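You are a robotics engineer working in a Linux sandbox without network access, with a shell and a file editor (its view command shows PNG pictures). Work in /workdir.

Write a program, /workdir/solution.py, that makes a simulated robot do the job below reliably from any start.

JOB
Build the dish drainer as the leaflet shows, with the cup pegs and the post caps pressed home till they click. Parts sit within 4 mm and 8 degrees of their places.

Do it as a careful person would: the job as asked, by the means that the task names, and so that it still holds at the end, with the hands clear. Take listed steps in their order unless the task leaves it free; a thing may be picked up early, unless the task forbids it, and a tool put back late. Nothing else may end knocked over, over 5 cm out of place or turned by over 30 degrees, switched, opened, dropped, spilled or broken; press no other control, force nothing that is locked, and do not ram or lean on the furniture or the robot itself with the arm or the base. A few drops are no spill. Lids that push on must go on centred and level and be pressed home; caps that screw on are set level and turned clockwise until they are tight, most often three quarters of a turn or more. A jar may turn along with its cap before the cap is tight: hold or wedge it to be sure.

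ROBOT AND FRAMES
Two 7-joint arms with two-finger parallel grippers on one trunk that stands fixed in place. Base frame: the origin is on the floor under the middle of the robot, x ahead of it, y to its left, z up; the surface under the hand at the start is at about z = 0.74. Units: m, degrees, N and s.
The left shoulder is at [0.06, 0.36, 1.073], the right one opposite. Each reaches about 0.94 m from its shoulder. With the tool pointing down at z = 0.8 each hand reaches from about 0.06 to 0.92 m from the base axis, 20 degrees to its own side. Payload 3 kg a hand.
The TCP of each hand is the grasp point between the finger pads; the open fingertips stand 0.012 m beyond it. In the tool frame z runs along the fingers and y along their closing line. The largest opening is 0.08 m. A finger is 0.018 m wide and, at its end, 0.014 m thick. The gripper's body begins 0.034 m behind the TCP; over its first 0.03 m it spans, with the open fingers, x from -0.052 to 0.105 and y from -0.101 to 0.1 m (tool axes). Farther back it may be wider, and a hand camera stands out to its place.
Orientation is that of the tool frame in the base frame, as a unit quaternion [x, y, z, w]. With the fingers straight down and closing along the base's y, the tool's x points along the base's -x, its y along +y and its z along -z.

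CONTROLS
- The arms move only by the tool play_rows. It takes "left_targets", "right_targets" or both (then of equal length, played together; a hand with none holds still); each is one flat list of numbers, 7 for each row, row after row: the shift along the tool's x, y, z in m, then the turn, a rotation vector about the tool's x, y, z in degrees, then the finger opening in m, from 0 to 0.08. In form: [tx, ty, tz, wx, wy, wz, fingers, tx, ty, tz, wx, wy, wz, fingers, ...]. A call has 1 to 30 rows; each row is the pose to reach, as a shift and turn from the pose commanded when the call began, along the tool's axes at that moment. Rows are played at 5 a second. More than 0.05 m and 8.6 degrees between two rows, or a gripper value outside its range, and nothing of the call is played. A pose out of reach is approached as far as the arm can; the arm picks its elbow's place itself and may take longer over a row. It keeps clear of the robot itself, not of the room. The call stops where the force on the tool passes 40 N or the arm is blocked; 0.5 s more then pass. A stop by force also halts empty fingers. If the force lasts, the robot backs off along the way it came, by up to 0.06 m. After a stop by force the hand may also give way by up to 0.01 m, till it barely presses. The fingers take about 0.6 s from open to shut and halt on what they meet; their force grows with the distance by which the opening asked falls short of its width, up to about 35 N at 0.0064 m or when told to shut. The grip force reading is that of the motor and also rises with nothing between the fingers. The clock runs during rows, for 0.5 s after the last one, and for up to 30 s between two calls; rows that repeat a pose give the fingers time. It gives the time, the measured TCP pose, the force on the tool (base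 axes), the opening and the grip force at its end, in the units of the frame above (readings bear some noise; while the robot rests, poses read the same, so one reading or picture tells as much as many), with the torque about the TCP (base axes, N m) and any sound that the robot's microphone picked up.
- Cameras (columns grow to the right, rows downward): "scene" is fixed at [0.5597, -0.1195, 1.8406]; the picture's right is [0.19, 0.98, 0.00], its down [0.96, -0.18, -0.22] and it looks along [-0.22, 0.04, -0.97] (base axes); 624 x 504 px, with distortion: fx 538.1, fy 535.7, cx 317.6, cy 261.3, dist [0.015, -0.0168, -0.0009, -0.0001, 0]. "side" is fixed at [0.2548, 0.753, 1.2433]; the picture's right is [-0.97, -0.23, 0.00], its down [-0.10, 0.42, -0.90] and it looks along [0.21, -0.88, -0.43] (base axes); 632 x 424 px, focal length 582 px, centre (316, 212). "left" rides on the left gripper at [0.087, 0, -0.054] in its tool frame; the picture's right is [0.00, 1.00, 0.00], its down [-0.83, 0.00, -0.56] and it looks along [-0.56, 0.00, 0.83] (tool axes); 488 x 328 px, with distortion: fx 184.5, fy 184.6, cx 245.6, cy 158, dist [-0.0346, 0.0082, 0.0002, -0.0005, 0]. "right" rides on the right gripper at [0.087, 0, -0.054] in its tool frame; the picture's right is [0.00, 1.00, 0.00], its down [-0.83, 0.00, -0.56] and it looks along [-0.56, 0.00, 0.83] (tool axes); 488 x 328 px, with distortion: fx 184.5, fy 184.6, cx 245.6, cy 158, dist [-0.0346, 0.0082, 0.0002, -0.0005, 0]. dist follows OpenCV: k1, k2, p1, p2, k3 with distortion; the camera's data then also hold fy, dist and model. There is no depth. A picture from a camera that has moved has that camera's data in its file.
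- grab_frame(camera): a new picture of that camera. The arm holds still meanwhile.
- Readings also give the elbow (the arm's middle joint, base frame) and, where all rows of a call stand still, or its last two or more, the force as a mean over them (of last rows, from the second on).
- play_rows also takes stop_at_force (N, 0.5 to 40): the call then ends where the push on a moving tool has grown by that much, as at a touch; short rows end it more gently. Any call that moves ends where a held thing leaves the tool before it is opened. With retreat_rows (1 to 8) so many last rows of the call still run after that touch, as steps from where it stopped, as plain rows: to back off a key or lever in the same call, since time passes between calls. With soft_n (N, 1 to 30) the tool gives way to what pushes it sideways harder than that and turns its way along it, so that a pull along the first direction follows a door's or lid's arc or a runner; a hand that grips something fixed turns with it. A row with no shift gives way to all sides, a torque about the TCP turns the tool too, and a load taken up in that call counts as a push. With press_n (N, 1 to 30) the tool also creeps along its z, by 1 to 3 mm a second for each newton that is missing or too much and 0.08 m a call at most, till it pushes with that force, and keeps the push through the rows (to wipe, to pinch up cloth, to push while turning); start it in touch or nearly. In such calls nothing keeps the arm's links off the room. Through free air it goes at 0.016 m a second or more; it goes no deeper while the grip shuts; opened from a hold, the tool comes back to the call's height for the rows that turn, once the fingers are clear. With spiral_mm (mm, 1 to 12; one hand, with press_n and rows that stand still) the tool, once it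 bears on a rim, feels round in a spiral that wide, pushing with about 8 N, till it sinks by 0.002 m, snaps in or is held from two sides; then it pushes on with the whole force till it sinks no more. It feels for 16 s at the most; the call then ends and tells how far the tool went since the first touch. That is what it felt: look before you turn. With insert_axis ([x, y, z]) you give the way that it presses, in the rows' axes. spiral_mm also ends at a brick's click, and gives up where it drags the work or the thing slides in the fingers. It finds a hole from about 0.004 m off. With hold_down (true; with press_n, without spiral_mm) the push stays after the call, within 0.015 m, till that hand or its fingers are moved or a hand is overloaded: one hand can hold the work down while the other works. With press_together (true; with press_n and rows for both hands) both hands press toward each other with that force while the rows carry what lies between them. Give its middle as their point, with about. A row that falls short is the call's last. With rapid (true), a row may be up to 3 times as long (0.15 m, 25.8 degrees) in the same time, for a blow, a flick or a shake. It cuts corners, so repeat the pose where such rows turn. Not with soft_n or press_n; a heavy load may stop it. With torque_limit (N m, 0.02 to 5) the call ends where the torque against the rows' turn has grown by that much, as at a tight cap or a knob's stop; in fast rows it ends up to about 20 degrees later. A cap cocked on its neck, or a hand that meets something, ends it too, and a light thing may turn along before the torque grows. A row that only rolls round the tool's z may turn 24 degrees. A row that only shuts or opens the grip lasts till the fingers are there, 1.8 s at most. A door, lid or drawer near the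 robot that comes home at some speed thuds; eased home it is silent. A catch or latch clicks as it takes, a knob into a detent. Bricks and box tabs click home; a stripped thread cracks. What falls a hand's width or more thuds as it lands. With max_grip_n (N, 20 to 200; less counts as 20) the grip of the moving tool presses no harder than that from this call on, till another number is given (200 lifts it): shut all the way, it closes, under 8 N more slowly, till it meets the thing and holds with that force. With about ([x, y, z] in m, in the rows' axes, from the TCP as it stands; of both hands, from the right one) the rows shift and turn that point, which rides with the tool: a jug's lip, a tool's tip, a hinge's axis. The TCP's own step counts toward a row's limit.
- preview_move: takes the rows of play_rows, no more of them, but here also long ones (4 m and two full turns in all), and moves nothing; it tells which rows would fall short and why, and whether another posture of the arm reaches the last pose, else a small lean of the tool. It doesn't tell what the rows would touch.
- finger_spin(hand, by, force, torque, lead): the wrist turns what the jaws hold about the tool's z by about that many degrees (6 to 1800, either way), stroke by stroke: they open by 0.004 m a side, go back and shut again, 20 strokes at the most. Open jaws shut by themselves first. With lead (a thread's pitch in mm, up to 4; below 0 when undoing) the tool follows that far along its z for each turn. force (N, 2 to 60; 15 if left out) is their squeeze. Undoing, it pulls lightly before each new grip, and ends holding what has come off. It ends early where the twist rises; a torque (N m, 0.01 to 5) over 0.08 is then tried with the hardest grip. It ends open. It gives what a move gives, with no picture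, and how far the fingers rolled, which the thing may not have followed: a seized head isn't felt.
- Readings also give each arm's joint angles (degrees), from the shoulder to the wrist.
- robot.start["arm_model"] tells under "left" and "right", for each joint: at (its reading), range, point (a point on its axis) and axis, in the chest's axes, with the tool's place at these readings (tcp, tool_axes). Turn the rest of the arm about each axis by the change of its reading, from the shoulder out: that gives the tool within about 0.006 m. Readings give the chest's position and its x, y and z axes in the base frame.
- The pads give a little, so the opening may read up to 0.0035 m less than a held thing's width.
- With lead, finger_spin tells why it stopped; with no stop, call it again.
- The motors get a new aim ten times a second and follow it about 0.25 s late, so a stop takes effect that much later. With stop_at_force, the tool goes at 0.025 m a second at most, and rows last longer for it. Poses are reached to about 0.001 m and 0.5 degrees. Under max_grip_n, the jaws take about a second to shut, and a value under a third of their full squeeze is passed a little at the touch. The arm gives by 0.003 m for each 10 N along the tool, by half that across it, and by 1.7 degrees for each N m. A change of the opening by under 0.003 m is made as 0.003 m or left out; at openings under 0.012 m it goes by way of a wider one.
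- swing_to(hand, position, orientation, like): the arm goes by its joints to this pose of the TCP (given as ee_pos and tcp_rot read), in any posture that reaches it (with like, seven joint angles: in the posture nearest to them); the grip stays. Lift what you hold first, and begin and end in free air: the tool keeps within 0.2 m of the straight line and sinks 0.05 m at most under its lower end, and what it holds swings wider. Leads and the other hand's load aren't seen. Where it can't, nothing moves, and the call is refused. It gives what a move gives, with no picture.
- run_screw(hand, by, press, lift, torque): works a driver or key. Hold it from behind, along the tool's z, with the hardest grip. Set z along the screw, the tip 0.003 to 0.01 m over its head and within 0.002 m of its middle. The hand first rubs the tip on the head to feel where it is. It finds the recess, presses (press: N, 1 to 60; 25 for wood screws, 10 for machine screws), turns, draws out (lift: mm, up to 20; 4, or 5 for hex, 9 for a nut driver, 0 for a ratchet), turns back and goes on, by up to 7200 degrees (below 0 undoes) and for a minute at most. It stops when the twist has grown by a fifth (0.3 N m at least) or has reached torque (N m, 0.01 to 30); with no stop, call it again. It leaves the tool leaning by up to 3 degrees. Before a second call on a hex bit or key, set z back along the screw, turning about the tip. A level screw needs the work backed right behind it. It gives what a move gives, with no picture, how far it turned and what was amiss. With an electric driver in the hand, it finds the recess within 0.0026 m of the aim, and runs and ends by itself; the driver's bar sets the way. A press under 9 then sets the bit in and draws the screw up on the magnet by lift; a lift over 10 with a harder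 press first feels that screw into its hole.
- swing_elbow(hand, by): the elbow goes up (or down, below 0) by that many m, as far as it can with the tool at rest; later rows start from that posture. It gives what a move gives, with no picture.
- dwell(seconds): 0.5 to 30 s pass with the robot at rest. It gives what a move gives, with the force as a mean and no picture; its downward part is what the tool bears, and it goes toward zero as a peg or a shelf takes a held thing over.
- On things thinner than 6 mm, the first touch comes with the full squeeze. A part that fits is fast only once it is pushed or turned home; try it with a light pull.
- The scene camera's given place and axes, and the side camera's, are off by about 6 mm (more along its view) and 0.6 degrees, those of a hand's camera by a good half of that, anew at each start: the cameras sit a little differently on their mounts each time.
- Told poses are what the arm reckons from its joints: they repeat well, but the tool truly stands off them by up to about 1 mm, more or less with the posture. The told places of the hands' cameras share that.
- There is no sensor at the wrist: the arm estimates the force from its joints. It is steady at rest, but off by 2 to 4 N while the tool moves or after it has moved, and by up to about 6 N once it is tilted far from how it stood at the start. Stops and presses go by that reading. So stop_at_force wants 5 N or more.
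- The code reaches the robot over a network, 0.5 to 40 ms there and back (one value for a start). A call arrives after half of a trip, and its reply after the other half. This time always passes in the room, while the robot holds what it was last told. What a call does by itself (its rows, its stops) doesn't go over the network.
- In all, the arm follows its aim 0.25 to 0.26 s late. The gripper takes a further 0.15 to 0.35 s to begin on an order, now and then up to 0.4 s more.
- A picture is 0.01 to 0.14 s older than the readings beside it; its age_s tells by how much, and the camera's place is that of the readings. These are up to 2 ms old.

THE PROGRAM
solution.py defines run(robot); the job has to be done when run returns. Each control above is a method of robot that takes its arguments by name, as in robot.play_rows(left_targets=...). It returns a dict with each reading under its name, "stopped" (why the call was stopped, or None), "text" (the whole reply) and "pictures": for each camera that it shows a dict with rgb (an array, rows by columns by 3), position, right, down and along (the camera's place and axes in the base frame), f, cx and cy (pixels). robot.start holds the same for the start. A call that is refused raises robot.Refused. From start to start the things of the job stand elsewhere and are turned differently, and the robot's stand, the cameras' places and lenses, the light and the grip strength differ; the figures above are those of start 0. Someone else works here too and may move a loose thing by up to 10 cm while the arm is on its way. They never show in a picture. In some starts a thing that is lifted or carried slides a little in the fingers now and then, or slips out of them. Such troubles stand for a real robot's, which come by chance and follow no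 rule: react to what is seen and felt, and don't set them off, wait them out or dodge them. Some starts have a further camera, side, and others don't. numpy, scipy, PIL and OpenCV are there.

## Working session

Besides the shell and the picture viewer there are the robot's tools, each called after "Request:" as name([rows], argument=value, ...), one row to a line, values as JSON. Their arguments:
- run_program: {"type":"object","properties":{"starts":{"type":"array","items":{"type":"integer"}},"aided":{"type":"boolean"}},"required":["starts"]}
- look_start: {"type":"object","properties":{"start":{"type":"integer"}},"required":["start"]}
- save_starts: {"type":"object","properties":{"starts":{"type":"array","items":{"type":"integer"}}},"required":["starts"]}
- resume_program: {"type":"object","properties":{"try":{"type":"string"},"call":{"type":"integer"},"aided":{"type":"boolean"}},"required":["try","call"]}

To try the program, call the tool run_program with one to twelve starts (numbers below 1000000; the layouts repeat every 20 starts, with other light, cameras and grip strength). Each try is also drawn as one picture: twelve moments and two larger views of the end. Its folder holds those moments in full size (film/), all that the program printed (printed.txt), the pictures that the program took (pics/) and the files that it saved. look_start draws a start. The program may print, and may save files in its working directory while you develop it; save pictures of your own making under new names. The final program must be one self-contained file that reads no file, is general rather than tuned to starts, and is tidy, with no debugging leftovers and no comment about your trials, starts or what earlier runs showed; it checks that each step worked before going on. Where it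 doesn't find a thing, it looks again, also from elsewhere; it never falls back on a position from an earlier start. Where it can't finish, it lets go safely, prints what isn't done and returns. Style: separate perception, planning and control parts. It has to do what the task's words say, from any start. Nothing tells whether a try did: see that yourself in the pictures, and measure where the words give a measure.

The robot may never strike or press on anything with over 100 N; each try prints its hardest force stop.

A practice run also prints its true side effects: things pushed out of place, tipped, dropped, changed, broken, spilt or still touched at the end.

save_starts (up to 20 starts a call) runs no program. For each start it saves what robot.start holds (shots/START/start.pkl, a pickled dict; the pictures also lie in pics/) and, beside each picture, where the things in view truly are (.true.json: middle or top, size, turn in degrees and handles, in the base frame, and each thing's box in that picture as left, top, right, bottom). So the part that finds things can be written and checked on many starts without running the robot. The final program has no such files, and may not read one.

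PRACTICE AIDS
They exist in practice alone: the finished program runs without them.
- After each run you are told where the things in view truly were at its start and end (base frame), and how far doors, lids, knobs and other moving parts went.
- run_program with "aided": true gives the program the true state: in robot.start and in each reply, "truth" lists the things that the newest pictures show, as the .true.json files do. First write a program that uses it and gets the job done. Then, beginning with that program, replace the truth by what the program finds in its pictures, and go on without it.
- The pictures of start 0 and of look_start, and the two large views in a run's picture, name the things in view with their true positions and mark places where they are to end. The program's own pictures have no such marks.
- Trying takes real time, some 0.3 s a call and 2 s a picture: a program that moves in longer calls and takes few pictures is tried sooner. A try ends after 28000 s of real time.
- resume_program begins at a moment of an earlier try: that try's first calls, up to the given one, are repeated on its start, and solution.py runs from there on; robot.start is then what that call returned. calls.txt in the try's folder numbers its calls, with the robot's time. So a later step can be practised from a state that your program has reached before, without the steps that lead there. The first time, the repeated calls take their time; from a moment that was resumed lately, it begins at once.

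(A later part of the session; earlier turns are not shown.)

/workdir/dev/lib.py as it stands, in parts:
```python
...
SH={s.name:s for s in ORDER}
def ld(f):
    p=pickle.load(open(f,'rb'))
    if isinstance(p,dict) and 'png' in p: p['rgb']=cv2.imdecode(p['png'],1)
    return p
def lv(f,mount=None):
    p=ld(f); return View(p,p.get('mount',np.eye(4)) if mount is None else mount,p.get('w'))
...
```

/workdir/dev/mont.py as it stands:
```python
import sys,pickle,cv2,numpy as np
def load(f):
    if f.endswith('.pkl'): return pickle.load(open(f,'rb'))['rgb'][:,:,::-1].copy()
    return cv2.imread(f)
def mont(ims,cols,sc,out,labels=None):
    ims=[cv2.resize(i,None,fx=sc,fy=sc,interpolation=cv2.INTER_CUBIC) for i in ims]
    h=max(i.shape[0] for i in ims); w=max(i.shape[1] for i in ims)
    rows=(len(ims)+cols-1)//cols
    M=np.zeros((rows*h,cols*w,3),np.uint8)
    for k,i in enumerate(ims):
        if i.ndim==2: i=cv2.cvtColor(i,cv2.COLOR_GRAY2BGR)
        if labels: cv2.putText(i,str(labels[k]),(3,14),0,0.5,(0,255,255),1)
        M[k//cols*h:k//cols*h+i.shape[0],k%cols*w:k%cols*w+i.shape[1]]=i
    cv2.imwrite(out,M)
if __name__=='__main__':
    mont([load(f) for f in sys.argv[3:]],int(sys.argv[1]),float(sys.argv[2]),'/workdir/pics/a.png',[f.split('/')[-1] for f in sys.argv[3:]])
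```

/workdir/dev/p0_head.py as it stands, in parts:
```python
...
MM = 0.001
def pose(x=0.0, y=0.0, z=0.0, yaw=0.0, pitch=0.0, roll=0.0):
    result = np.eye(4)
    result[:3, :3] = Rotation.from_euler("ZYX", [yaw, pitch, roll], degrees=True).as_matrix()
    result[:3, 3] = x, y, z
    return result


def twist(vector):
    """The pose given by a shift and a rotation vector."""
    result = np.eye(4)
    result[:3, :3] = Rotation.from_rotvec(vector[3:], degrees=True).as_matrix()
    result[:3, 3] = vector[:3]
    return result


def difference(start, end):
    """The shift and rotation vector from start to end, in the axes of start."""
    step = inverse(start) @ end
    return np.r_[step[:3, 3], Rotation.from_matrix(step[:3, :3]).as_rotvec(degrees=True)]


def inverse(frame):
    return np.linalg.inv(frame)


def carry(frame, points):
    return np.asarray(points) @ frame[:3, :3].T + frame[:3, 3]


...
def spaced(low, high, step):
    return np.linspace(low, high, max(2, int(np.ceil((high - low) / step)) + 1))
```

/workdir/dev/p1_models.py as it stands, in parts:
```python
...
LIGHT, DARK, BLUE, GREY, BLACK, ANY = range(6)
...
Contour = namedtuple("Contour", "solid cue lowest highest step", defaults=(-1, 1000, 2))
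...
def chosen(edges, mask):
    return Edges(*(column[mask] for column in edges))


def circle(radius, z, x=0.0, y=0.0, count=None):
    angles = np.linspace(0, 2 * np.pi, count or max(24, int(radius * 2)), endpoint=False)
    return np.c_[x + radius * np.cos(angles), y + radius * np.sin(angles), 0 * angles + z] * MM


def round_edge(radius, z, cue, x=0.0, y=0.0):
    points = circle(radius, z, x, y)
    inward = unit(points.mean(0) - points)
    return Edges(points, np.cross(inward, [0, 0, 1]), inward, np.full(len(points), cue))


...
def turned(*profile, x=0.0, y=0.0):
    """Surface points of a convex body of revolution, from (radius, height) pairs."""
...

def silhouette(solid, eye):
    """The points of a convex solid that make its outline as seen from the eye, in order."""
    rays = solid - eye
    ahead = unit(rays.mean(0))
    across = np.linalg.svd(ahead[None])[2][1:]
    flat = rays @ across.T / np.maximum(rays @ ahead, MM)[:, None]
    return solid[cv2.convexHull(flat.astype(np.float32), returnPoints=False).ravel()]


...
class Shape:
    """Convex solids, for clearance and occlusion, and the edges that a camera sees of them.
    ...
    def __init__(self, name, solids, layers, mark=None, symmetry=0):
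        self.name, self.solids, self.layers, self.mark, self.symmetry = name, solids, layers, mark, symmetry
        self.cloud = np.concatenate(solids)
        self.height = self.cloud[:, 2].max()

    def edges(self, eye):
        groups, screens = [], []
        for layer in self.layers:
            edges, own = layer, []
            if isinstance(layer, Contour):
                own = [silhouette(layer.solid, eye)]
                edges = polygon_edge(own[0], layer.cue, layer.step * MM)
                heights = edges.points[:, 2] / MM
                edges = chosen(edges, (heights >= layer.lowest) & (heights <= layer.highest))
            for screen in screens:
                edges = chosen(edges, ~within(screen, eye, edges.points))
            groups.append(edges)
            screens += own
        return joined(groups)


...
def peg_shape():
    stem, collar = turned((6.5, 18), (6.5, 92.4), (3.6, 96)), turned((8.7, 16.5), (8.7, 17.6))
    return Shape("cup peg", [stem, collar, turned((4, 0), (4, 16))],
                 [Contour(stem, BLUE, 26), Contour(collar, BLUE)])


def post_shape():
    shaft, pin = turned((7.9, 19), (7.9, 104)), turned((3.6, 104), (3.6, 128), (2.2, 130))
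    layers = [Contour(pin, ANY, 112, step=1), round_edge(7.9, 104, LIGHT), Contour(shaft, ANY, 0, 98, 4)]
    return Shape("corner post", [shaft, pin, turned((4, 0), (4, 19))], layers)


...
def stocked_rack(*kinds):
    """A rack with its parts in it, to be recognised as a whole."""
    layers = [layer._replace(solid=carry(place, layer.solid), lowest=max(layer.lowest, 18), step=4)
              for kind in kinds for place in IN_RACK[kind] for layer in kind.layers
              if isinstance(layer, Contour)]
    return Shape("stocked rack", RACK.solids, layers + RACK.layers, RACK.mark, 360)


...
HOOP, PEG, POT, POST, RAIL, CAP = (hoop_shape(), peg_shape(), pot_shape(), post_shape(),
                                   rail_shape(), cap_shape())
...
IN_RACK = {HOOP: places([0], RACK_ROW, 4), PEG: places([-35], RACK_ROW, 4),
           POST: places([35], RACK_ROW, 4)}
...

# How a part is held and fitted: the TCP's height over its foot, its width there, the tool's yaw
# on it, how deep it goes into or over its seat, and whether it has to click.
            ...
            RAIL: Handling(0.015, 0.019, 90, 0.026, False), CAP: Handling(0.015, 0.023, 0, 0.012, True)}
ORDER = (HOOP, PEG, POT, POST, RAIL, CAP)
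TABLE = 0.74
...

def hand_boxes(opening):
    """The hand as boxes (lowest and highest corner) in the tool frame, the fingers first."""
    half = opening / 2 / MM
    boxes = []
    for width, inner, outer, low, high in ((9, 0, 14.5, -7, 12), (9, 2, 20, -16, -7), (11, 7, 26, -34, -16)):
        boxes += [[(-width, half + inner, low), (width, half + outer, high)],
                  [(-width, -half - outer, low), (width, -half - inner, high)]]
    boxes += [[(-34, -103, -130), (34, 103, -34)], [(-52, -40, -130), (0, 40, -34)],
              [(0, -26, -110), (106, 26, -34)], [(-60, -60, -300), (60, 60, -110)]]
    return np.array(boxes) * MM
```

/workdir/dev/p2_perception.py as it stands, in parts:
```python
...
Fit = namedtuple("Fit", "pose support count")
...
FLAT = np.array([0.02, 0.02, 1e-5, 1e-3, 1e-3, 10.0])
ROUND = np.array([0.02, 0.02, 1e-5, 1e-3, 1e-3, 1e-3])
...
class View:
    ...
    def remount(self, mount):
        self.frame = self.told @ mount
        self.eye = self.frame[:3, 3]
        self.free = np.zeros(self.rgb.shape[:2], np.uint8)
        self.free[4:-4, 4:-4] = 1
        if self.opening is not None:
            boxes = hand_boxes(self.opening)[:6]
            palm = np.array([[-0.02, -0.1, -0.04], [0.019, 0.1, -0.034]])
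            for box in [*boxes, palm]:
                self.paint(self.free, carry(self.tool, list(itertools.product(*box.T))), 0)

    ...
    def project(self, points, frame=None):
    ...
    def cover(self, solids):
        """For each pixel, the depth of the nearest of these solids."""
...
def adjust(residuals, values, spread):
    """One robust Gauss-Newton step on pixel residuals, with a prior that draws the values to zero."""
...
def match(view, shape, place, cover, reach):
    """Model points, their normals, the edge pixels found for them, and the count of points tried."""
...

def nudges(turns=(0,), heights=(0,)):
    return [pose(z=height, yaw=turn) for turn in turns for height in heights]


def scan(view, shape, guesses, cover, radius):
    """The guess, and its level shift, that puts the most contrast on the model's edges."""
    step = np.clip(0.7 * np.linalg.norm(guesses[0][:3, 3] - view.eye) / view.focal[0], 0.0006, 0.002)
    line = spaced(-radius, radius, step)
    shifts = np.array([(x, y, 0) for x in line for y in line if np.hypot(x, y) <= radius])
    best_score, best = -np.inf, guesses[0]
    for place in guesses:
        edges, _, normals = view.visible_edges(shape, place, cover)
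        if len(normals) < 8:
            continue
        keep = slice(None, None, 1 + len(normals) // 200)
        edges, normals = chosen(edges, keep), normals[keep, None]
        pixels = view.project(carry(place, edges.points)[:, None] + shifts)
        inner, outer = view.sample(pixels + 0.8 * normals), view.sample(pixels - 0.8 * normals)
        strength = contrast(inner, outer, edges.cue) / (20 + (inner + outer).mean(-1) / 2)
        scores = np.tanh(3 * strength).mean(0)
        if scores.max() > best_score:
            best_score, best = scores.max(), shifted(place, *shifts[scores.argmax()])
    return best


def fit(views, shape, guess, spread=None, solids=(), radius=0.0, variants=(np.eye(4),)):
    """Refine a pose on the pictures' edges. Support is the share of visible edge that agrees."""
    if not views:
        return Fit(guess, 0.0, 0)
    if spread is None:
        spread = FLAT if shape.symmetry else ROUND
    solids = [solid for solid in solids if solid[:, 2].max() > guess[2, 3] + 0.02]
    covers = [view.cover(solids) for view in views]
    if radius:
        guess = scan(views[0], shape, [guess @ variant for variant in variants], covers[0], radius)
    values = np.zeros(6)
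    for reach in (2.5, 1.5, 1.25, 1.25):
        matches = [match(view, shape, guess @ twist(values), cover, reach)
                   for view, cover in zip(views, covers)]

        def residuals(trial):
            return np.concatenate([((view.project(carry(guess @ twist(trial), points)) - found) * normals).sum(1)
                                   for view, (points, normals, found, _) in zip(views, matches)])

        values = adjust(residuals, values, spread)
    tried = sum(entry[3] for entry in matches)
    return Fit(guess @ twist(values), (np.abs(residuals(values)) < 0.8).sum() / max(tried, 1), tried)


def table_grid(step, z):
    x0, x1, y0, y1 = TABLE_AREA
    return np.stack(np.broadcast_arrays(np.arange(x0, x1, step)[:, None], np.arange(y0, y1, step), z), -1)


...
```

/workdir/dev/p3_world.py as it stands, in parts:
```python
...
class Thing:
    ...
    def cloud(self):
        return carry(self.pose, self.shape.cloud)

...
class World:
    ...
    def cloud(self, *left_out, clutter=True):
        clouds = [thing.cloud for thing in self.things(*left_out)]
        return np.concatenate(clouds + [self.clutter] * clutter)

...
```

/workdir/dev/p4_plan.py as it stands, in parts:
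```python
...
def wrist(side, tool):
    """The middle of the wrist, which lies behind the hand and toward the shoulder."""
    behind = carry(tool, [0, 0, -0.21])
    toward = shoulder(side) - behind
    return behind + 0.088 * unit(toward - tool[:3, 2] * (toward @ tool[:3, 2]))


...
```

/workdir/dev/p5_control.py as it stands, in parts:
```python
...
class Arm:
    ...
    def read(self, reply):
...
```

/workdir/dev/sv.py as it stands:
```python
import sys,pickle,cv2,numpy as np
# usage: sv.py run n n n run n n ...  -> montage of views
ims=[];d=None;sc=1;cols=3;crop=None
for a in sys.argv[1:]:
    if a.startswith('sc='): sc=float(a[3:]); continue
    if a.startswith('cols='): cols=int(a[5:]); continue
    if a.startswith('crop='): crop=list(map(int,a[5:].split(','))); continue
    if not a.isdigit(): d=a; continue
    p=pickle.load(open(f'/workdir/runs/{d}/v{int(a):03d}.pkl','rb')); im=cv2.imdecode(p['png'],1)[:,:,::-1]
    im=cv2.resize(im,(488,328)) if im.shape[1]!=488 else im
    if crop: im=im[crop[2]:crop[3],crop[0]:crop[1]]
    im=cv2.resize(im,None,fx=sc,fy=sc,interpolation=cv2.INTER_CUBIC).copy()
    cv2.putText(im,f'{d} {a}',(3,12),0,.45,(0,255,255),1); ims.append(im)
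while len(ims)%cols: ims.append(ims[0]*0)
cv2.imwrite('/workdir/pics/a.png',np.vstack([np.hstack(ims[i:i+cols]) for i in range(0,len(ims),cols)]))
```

View /workdir/pics/a.png

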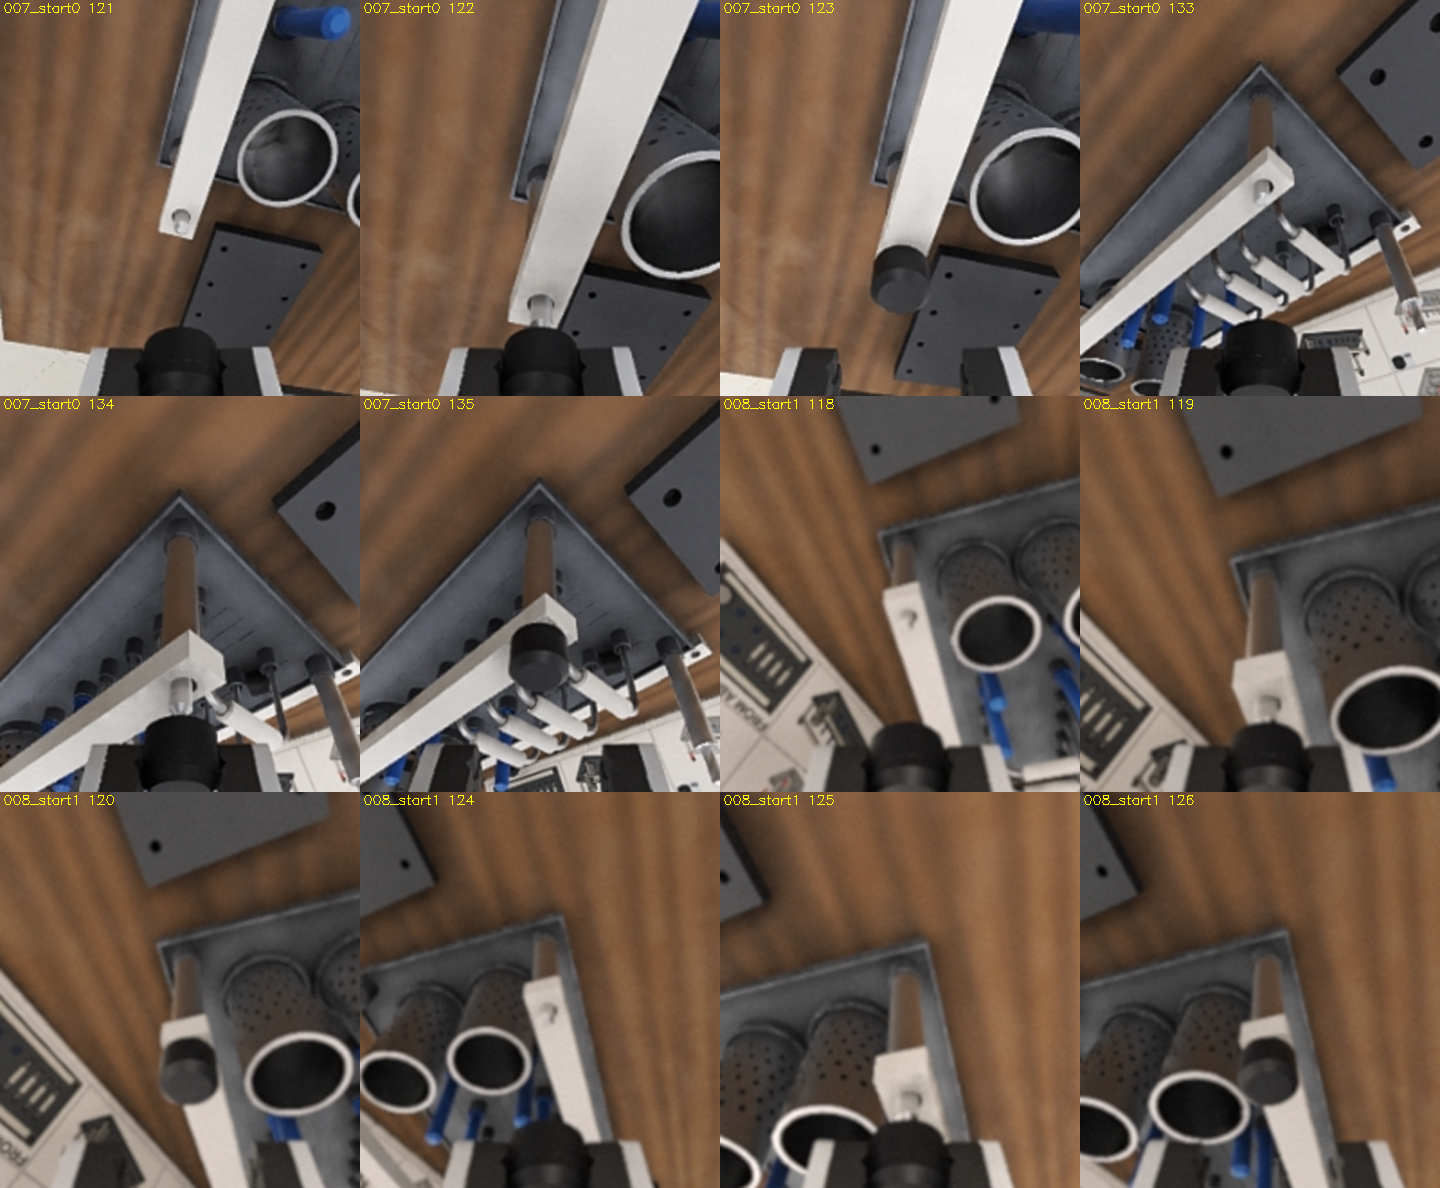

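```bash
cd /workdir/dev; mkdir -p old; cp p*.py old/; python3 - <<'EOF'
s=open('p1_models.py').read()
a=s.index('def hand_boxes(opening):')
s=s[:a]+'''# The hand as boxes (lowest and highest corner) in the tool frame: body, bracket, camera and wrist.
HAND = np.array([[(-34, -103, -130), (34, 103, -34)], [(-52, -40, -130), (0, 40, -34)],
                 [(0, -26, -110), (106, 26, -34)], [(-60, -60, -300), (60, 60, -110)]]) * MM


def finger_boxes(opening):
    half = opening / 2 / MM
    boxes = []
    for width, inner, outer, low, high in ((9, 0, 14.5, -7, 12), (9, 1, 17, -11, -7),
                                           (9, 2, 20, -16, -11), (11, 7, 26, -34, -16)):
        boxes += [[(-width, half + inner, low), (width, half + outer, high)],
                  [(-width, -half - outer, low), (width, -half - inner, high)]]
    return np.array(boxes) * MM
'''
s=s.replace('''        self.cloud = np.concatenate(solids)
        self.height = self.cloud[:, 2].max()
''','''        self.tops = highest(np.concatenate(solids))
        self.height = self.tops[:, 2].max()
''')
s=s.replace('''def silhouette(solid, eye):''','''def highest(points):
    """The highest of these points over each small patch of ground."""
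    points = points[np.argsort(-points[:, 2])]
    return points[np.unique(np.round(points[:, :2] / (2 * MM)), axis=0, return_index=True)[1]]


def silhouette(solid, eye):''')
a=s.index('# How a part is held'); b=s.index('ORDER = (')
s=s[:a]+'''# How a part is held and fitted: the TCP's height over its foot, its width there, the tool's yaw on it,
# how far it may swing about its x between the pads, how deep it goes into its seat, and whether it clicks.
Handling = namedtuple("Handling", "height width yaw swing entry clicks")
HANDLING = {HOOP: Handling(0.084, 0.013, 0, 12, 0.018, False), PEG: Handling(0.077, 0.013, 0, 0, 0.015, True),
            POT: Handling(0.083, 0.054, 0, 0, 0.011, False), POST: Handling(0.101, 0.016, 0, 0, 0.019, False),
            RAIL: Handling(0.0145, 0.019, 90, 6, 0.026, False), CAP: Handling(0.0145, 0.023, 0, 0, 0.012, True)}
'''+s[b:]
open('p1_models.py','w').write(s)

s=open('p2_perception.py').read()
s=s.replace('''            boxes = hand_boxes(self.opening)[:6]
            palm = np.array([[-0.02, -0.1, -0.04], [0.019, 0.1, -0.034]])
            for box in [*boxes, palm]:''','''            palm = np.array([[-0.02, -0.1, -0.04], [0.019, 0.1, -0.034]])
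            for box in [*finger_boxes(self.opening), palm]:''')
a=s.index('def fit(views'); b=s.index('def table_grid')
s=s[:a]+'''def fit(views, shape, guess, spread=None, solids=(), radius=0.0, variants=None, pivot=0.0):
    """Refine a pose on the pictures' edges. Support is the share of visible edge that agrees.

    The search takes in level shifts up to the radius and the given variants of the guess.
    The thing turns about the point that lies at the pivot's height.
    """
    if not views:
        return Fit(guess, 0.0, 0)
    if spread is None:
        spread = FLAT if shape.symmetry else ROUND
    solids = [solid for solid in solids if solid[:, 2].max() > guess[2, 3] + 0.02]
    covers = [view.cover(solids) for view in views]
    if radius or variants:
        guess = scan(views[0], shape, [guess @ variant for variant in variants or nudges()], covers[0], radius)

    def place(trial):
        return guess @ about(pivot, twist(trial))

    def residuals(trial):
        return np.concatenate([((view.project(carry(place(trial), points)) - found) * normals).sum(1)
                               for view, (points, normals, found, _) in zip(views, matches)])

    values = np.zeros(6)
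    for reach in (2.5, 1.5, 1.25, 1.25):
        matches = [match(view, shape, place(values), cover, reach) for view, cover in zip(views, covers)]
        values = adjust(residuals, values, spread)
    tried = sum(entry[3] for entry in matches)
    return Fit(place(values), (np.abs(residuals(values)) < 0.8).sum() / max(tried, 1), tried)


def fit_held(view, shape, held):
    """A held part's pose in the tool frame; it may have slid down or swung between the pads."""
    handling = HANDLING[shape]
    swings = spaced(-handling.swing, handling.swing, 1.5) if handling.swing else [0]
    variants = [about(handling.height, pose(z=-slide, roll=swing))
                for slide in spaced(-0.003, 0.024, 0.0015) for swing in swings]
    spread = np.array([1e-4, 3e-4, 0.002, handling.swing / 4 + 0.01, 0.01, 0.01])
    found = fit([view], shape, view.tool @ held, spread, variants=variants, pivot=handling.height)
    return found._replace(pose=inverse(view.tool) @ found.pose)


'''+s[b:]
s=s.replace('''def nudges(turns=(0,), heights=(0,)):''','''def about(height, change):
    return pose(z=height) @ change @ pose(z=-height)


def nudges(turns=(0,), heights=(0,)):''')
s=s.replace('''    line = spaced(-radius, radius, step)
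    shifts''','''    line = np.unique(spaced(-radius, radius, step))
    shifts''')
open('p2_perception.py','w').write(s)
EOF
cat > t14.py <<'EOF'
from lib import *
def hold(run,n):
    v=lv(f'/workdir/runs/{run}/v{n:03d}.pkl'); name,held,tag=ld(f'/workdir/runs/{run}/h{n:03d}.pkl'); return v,SH[name],held,tag
if __name__=='__main__':
  for run in sys.argv[1:]:
    line='';t=time.time()
    for f in sorted(glob.glob(f'/workdir/runs/{run}/h*.pkl')):
        n=int(f[-7:-4]); v,sh,held,tag=hold(run,n); piv=pose(z=HANDLING[sh].height)
        r=fit_held(v,sh,held); d=difference(held@piv,r.pose@piv)
        if tag=='grip': line+='\n%d %s'%(n,sh.name[-4:])
        line+=' | %5.1f %4.1f %.2f'%(d[2]*1e3,d[3],r.support)
    print(run,round(time.time()-t),line)
EOF
python3 t14.py 008_start3 008_start1
```

```text
008_start3 7 
18 rail |   0.1  0.0 0.96
21 hoop |  -0.2 -0.2 0.77 |  -0.1 -0.4 0.74 |  -0.2 -0.3 0.71
27 hoop |  -0.4 -0.1 0.79 |  -0.5 -0.4 0.62 |  -0.5 -4.8 0.81
33 hoop |  -0.3  0.4 0.84 |  -0.3  0.2 0.77 |  -0.3  0.1 0.81
39 hoop |  -0.2  0.4 0.81 |   0.1  0.2 0.64 |  -0.1  0.1 0.82
45  peg |  -0.1 -0.0 0.97 |  -0.2 -0.0 0.89 |  -0.1  0.0 0.82
51  peg |  -0.8  0.0 0.94 |  -0.7  0.0 0.80 |  -0.8  0.0 0.66
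57  peg |   0.2  0.0 0.94 |  -0.4  0.0 0.94 |  -0.6  0.0 0.85
63  peg |  -0.4 -0.0 1.00 | -19.0 -0.0 0.62 | -12.8 -0.0 0.74
69  pot |   0.0  0.0 0.89 |   0.0  0.0 0.90 |   0.1  0.0 0.89
75  pot |   0.0  0.0 0.82 |   0.0  0.0 0.89 |  -0.0  0.0 0.95
81 post |   0.3  0.0 0.78 |  -9.8 -0.0 0.67 | -12.4 -0.0 0.58
87 post |  -0.2  0.0 0.72 |  -8.8  0.0 0.61 | -12.9  0.0 0.55
93 post |  -1.1  0.0 0.88 |  -1.1 -0.0 0.82 |  -1.1 -0.0 0.83
99 post |  -0.0  0.0 0.84 | -21.1  0.0 0.84
008_start1 7 
18 rail |  -0.8  0.6 0.80
21 hoop |   3.3  0.3 0.57 |  -0.1 -0.3 0.59 |  -0.1 -0.2 0.66
27 hoop |  -0.0 -0.2 0.69 |  -0.1 -0.1 0.56 |  -0.4 -0.2 0.73
33 hoop |   0.2  0.5 0.74 |  -2.6  0.5 0.49 |   0.3  0.3 0.61
39 hoop |   0.0  0.4 0.72 |  -4.3  0.6 0.54 |   0.1  0.2 0.67
45  peg |  -0.1 -0.0 0.94 |  -4.6 -0.0 0.68 |  -0.4 -0.0 0.88
51  peg |  -0.6  0.0 0.85 |  -0.4 -0.0 0.83 |  -0.2  0.0 0.73
57  peg |   0.6 -0.0 0.87 |  -4.0 -0.0 0.78 |  -0.1 -0.0 0.84
63  peg |  -0.1 -0.0 0.84 |  -0.7 -0.0 0.77 |   0.9 -0.0 0.86
69  pot |   0.0  0.0 0.76 |   0.1 -0.0 0.81 |  -0.0 -0.0 0.84
75  pot |  -0.1 -0.0 0.80 |  -0.1 -0.0 0.73 |  -0.1 -0.0 0.79
81 post |  -0.5  0.0 0.67 |  -5.7  0.0 0.63 |  -7.6 -0.0 0.67
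87 post |  -8.8  0.0 0.50 |  -0.7  0.0 0.74 | -17.3  0.0 0.64
93 post |  -0.5  0.0 0.79 |  -8.8 -0.0 0.62 | -12.5 -0.0 0.62
99 post | -10.7  0.0 0.74 | -10.1  0.0 0.59 | -11.8  0.0 0.65
105 rail |  -0.3  0.1 1.00 |  -0.3 -0.0 0.91 |  -0.1  0.1 1.00
111 rail |   0.1 -0.2 1.00 |   0.2 -0.2 0.83 |  -0.1 -0.4 0.91
117  cap |   0.3  0.0 0.64 |   0.6  0.0 1.00 |   0.5  0.0 0.88
123  cap |   1.0  0.0 0.78 |   1.1  0.0 0.67 |   1.2  0.0 0.72
129  cap |   0.1  0.0 0.64 |   0.4  0.0 0.97 |   0.4  0.0 0.72
135  cap |   0.9  0.0 0.94 |   0.8  0.0 0.97 |   0.8  0.0 0.85
```

```bash
cd /workdir/dev; python3 sv.py crop=205,285,90,310 sc=2.4 cols=10 008_start1 81 82 83 87 88 89 100 101 008_start3 82 83 008_start1 21 22 23 40 46 47 58 008_start2 82 008_start4 86 87
```

```text
(no output)
```

View /workdir/pics/a.png

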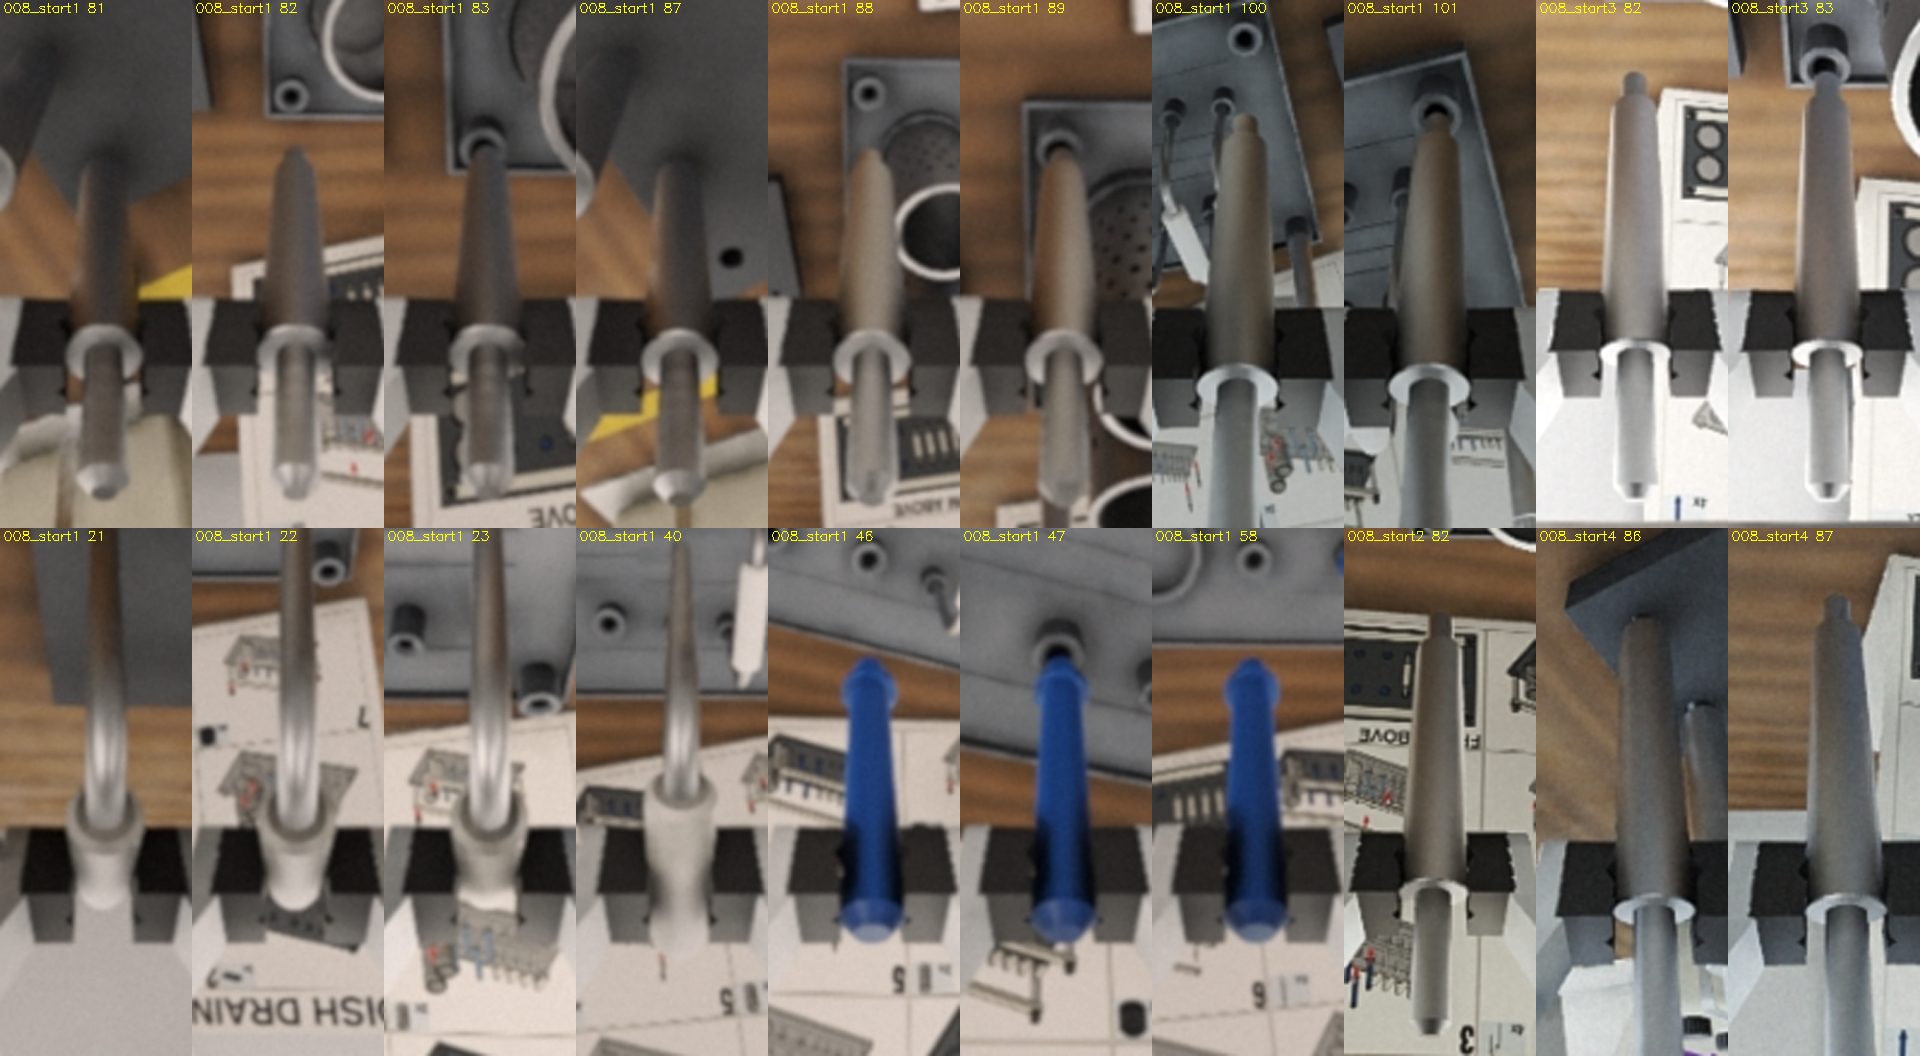

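```bash
cd /workdir/dev; python3 - <<'EOF'
s=open('p1_models.py').read()
s=s.replace('''        self.height = self.tops[:, 2].max()

    def edges(self, eye):''','''        self.height, self.floor = self.tops[:, 2].max(), -1.0

    def sunk(self, depth):
        """The same shape, with its feet hidden in their holes."""
        shape = copy.copy(self)
        shape.floor = depth
        return shape

    def edges(self, eye):''')
s=s.replace('''            groups.append(edges)
            screens += own''','''            groups.append(chosen(edges, edges.points[:, 2] > self.floor))
            screens += own''')
s=s.replace('''    return Shape("cup peg", [stem, collar, turned((4, 0), (4, 16))],
                 [Contour(stem, BLUE, 26), Contour(collar, BLUE)])''','''    foot = turned((3, 0), (4, 1.5), (4, 16))
    return Shape("cup peg", [stem, collar, foot],
                 [Contour(stem, BLUE, 26), Contour(collar, BLUE), Contour(foot, BLUE, -1, 14)])''')
s=s.replace('''    layers = [Contour(pin, ANY, 112, step=1), round_edge(7.9, 104, LIGHT), Contour(shaft, ANY, 0, 98, 4)]
    return Shape("corner post", [shaft, pin, turned((4, 0), (4, 19))], layers)''','''    foot = turned((3, 0), (4, 1.5), (4, 19))
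    layers = [Contour(pin, ANY, 112, step=1), round_edge(7.9, 104, LIGHT), Contour(shaft, ANY, 0, 98, 3),
              Contour(foot, ANY, -1, 14)]
    return Shape("corner post", [shaft, pin, foot], layers)''')
s=s.replace("count or max(24, int(radius * 2))","count or max(32, int(radius * 2))")
s=s.replace('''    layers = [layer._replace(solid=carry(place, layer.solid), lowest=max(layer.lowest, 18), step=4)
              for kind in kinds for place in IN_RACK[kind] for layer in kind.layers
              if isinstance(layer, Contour)]''','''    layers = [layer._replace(solid=carry(place, layer.solid), lowest=max(layer.lowest, 18), step=4)
              for kind in kinds for place in IN_RACK[kind] for layer in kind.layers
              if isinstance(layer, Contour) and layer.highest > 18]''')
open('p1_models.py','w').write(s)
s=open('p2_perception.py').read()
s=s.replace('''        scores = np.tanh(3 * strength).mean(0)
''','''        weights = 1 if radius else 0.1 + normals[..., 1] ** 2
        scores = (np.tanh(3 * strength) * weights).mean(0) / np.mean(weights)
''')
s=s.replace('''    """The guess, and its level shift, that puts the most contrast on the model's edges."""''','''    """The guess, and its level shift, that puts the most contrast on the model's edges.

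    With no shifts to try, the edges that run across the picture count most: they tell the height.
    """''')
open('p2_perception.py','w').write(s)
EOF
cat >> t14.py <<'EOF'
EOF
python3 t14.py 008_start3 008_start1 008_start2 008_start4 007_start0 | awk '/start/{print;next}{n=split($0,a,"|");bad=0;for(i=2;i<=n;i++){split(a[i],b," "); if(b[1]>2||b[1]<-2||b[2]>1||b[2]<-1||b[3]<0.5)bad=1} if(bad)print}'
```

```text
008_start3 11 
27 hoop |  -0.4 -0.1 0.79 |  -0.5 -0.4 0.62 |  -0.5 -4.8 0.81
39 hoop |  -0.2  0.4 0.81 | -16.1  0.2 0.47 |  -0.1  0.1 0.82
63  peg |  -0.3 -0.0 0.86 | -17.4 -0.0 0.60 | -12.8 -0.0 0.71
87 post |  -0.2  0.0 0.63 |  -2.8  0.0 0.66 | -13.1  0.0 0.54
99 post |   0.1  0.0 0.80 | -21.1 -0.0 0.80
008_start1 12 
21 hoop | -19.5  0.5 0.32 |  -0.1 -0.3 0.59 | -19.7  0.2 0.56
27 hoop |  -0.0 -0.2 0.69 |  -8.2  0.2 0.51 | -18.0 -0.1 0.39
33 hoop |   0.2  0.4 0.75 | -19.4  0.4 0.41 | -11.6  1.4 0.51
39 hoop |   0.0  0.4 0.72 | -19.3  0.5 0.42 |   0.1  0.2 0.67
008_start2 9 
21 hoop |  -0.1 -3.8 0.49 |  -0.0 -0.5 0.73 |  -0.0 -0.6 0.79
27 hoop |  -0.2 -3.7 0.49 |  -0.2 -0.0 0.77 |  -0.1 -0.0 0.76
51  peg |  -0.3 -0.0 0.78 |  -0.5  0.0 0.75 |  -3.5 -0.0 0.64
81 post |  -0.1  0.0 0.76 |  -0.2  0.0 0.79 |  -2.7  0.0 0.71
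117  cap |   2.9  0.0 0.42 |   1.7  0.0 1.00 |   1.6  0.0 0.82
008_start4 8 
18 hoop |  -0.2 -0.3 0.77 |  -5.3 -0.1 0.55 | -14.9  0.3 0.52
24 hoop |  -0.0 -0.1 0.67 |  -6.7  0.4 0.54 | -15.2  0.3 0.51
30 hoop |   0.4 -0.3 0.79 |  -8.7 -0.2 0.50 | -15.2  0.0 0.52
36 hoop |   0.2 -0.3 0.73 | -10.6 -0.0 0.44 | -16.3  0.2 0.54
92 post |   0.2 -0.0 0.70 |  -2.9  0.0 0.74 | -11.9 -0.0 0.66
140  cap |  -0.5  0.0 0.45 |  -0.6  0.0 0.55 |  -0.5  0.0 0.48
007_start0 12 
18 hoop |   0.2 -5.0 0.47 |  -9.2 -0.3 0.58 |  -8.9 -0.3 0.60
24 hoop |   0.4 -5.0 0.38 | -14.6  0.2 0.47 | -14.9  0.2 0.54
30 hoop |  -0.5 -0.2 0.65 | -15.2 -0.3 0.50 | -15.5 -0.4 0.48
36 hoop |   1.5  0.3 0.72 |   1.9 -1.5 0.87 |   1.3 -1.7 0.87
78 post |  -0.0 -0.0 0.46 |  -2.7 -0.0 0.66 | -13.6 -0.0 0.55
84 post |  -0.4  0.0 0.70 |  -2.9  0.0 0.61 |  -0.3  0.0 0.74
108 rail |  -1.5  1.0 0.75 |  -0.3  1.9 0.49 |   1.1 -1.1 0.64
126  cap |   1.6  0.0 0.50 |   1.9  0.0 0.84 |   2.3  0.0 0.88
```

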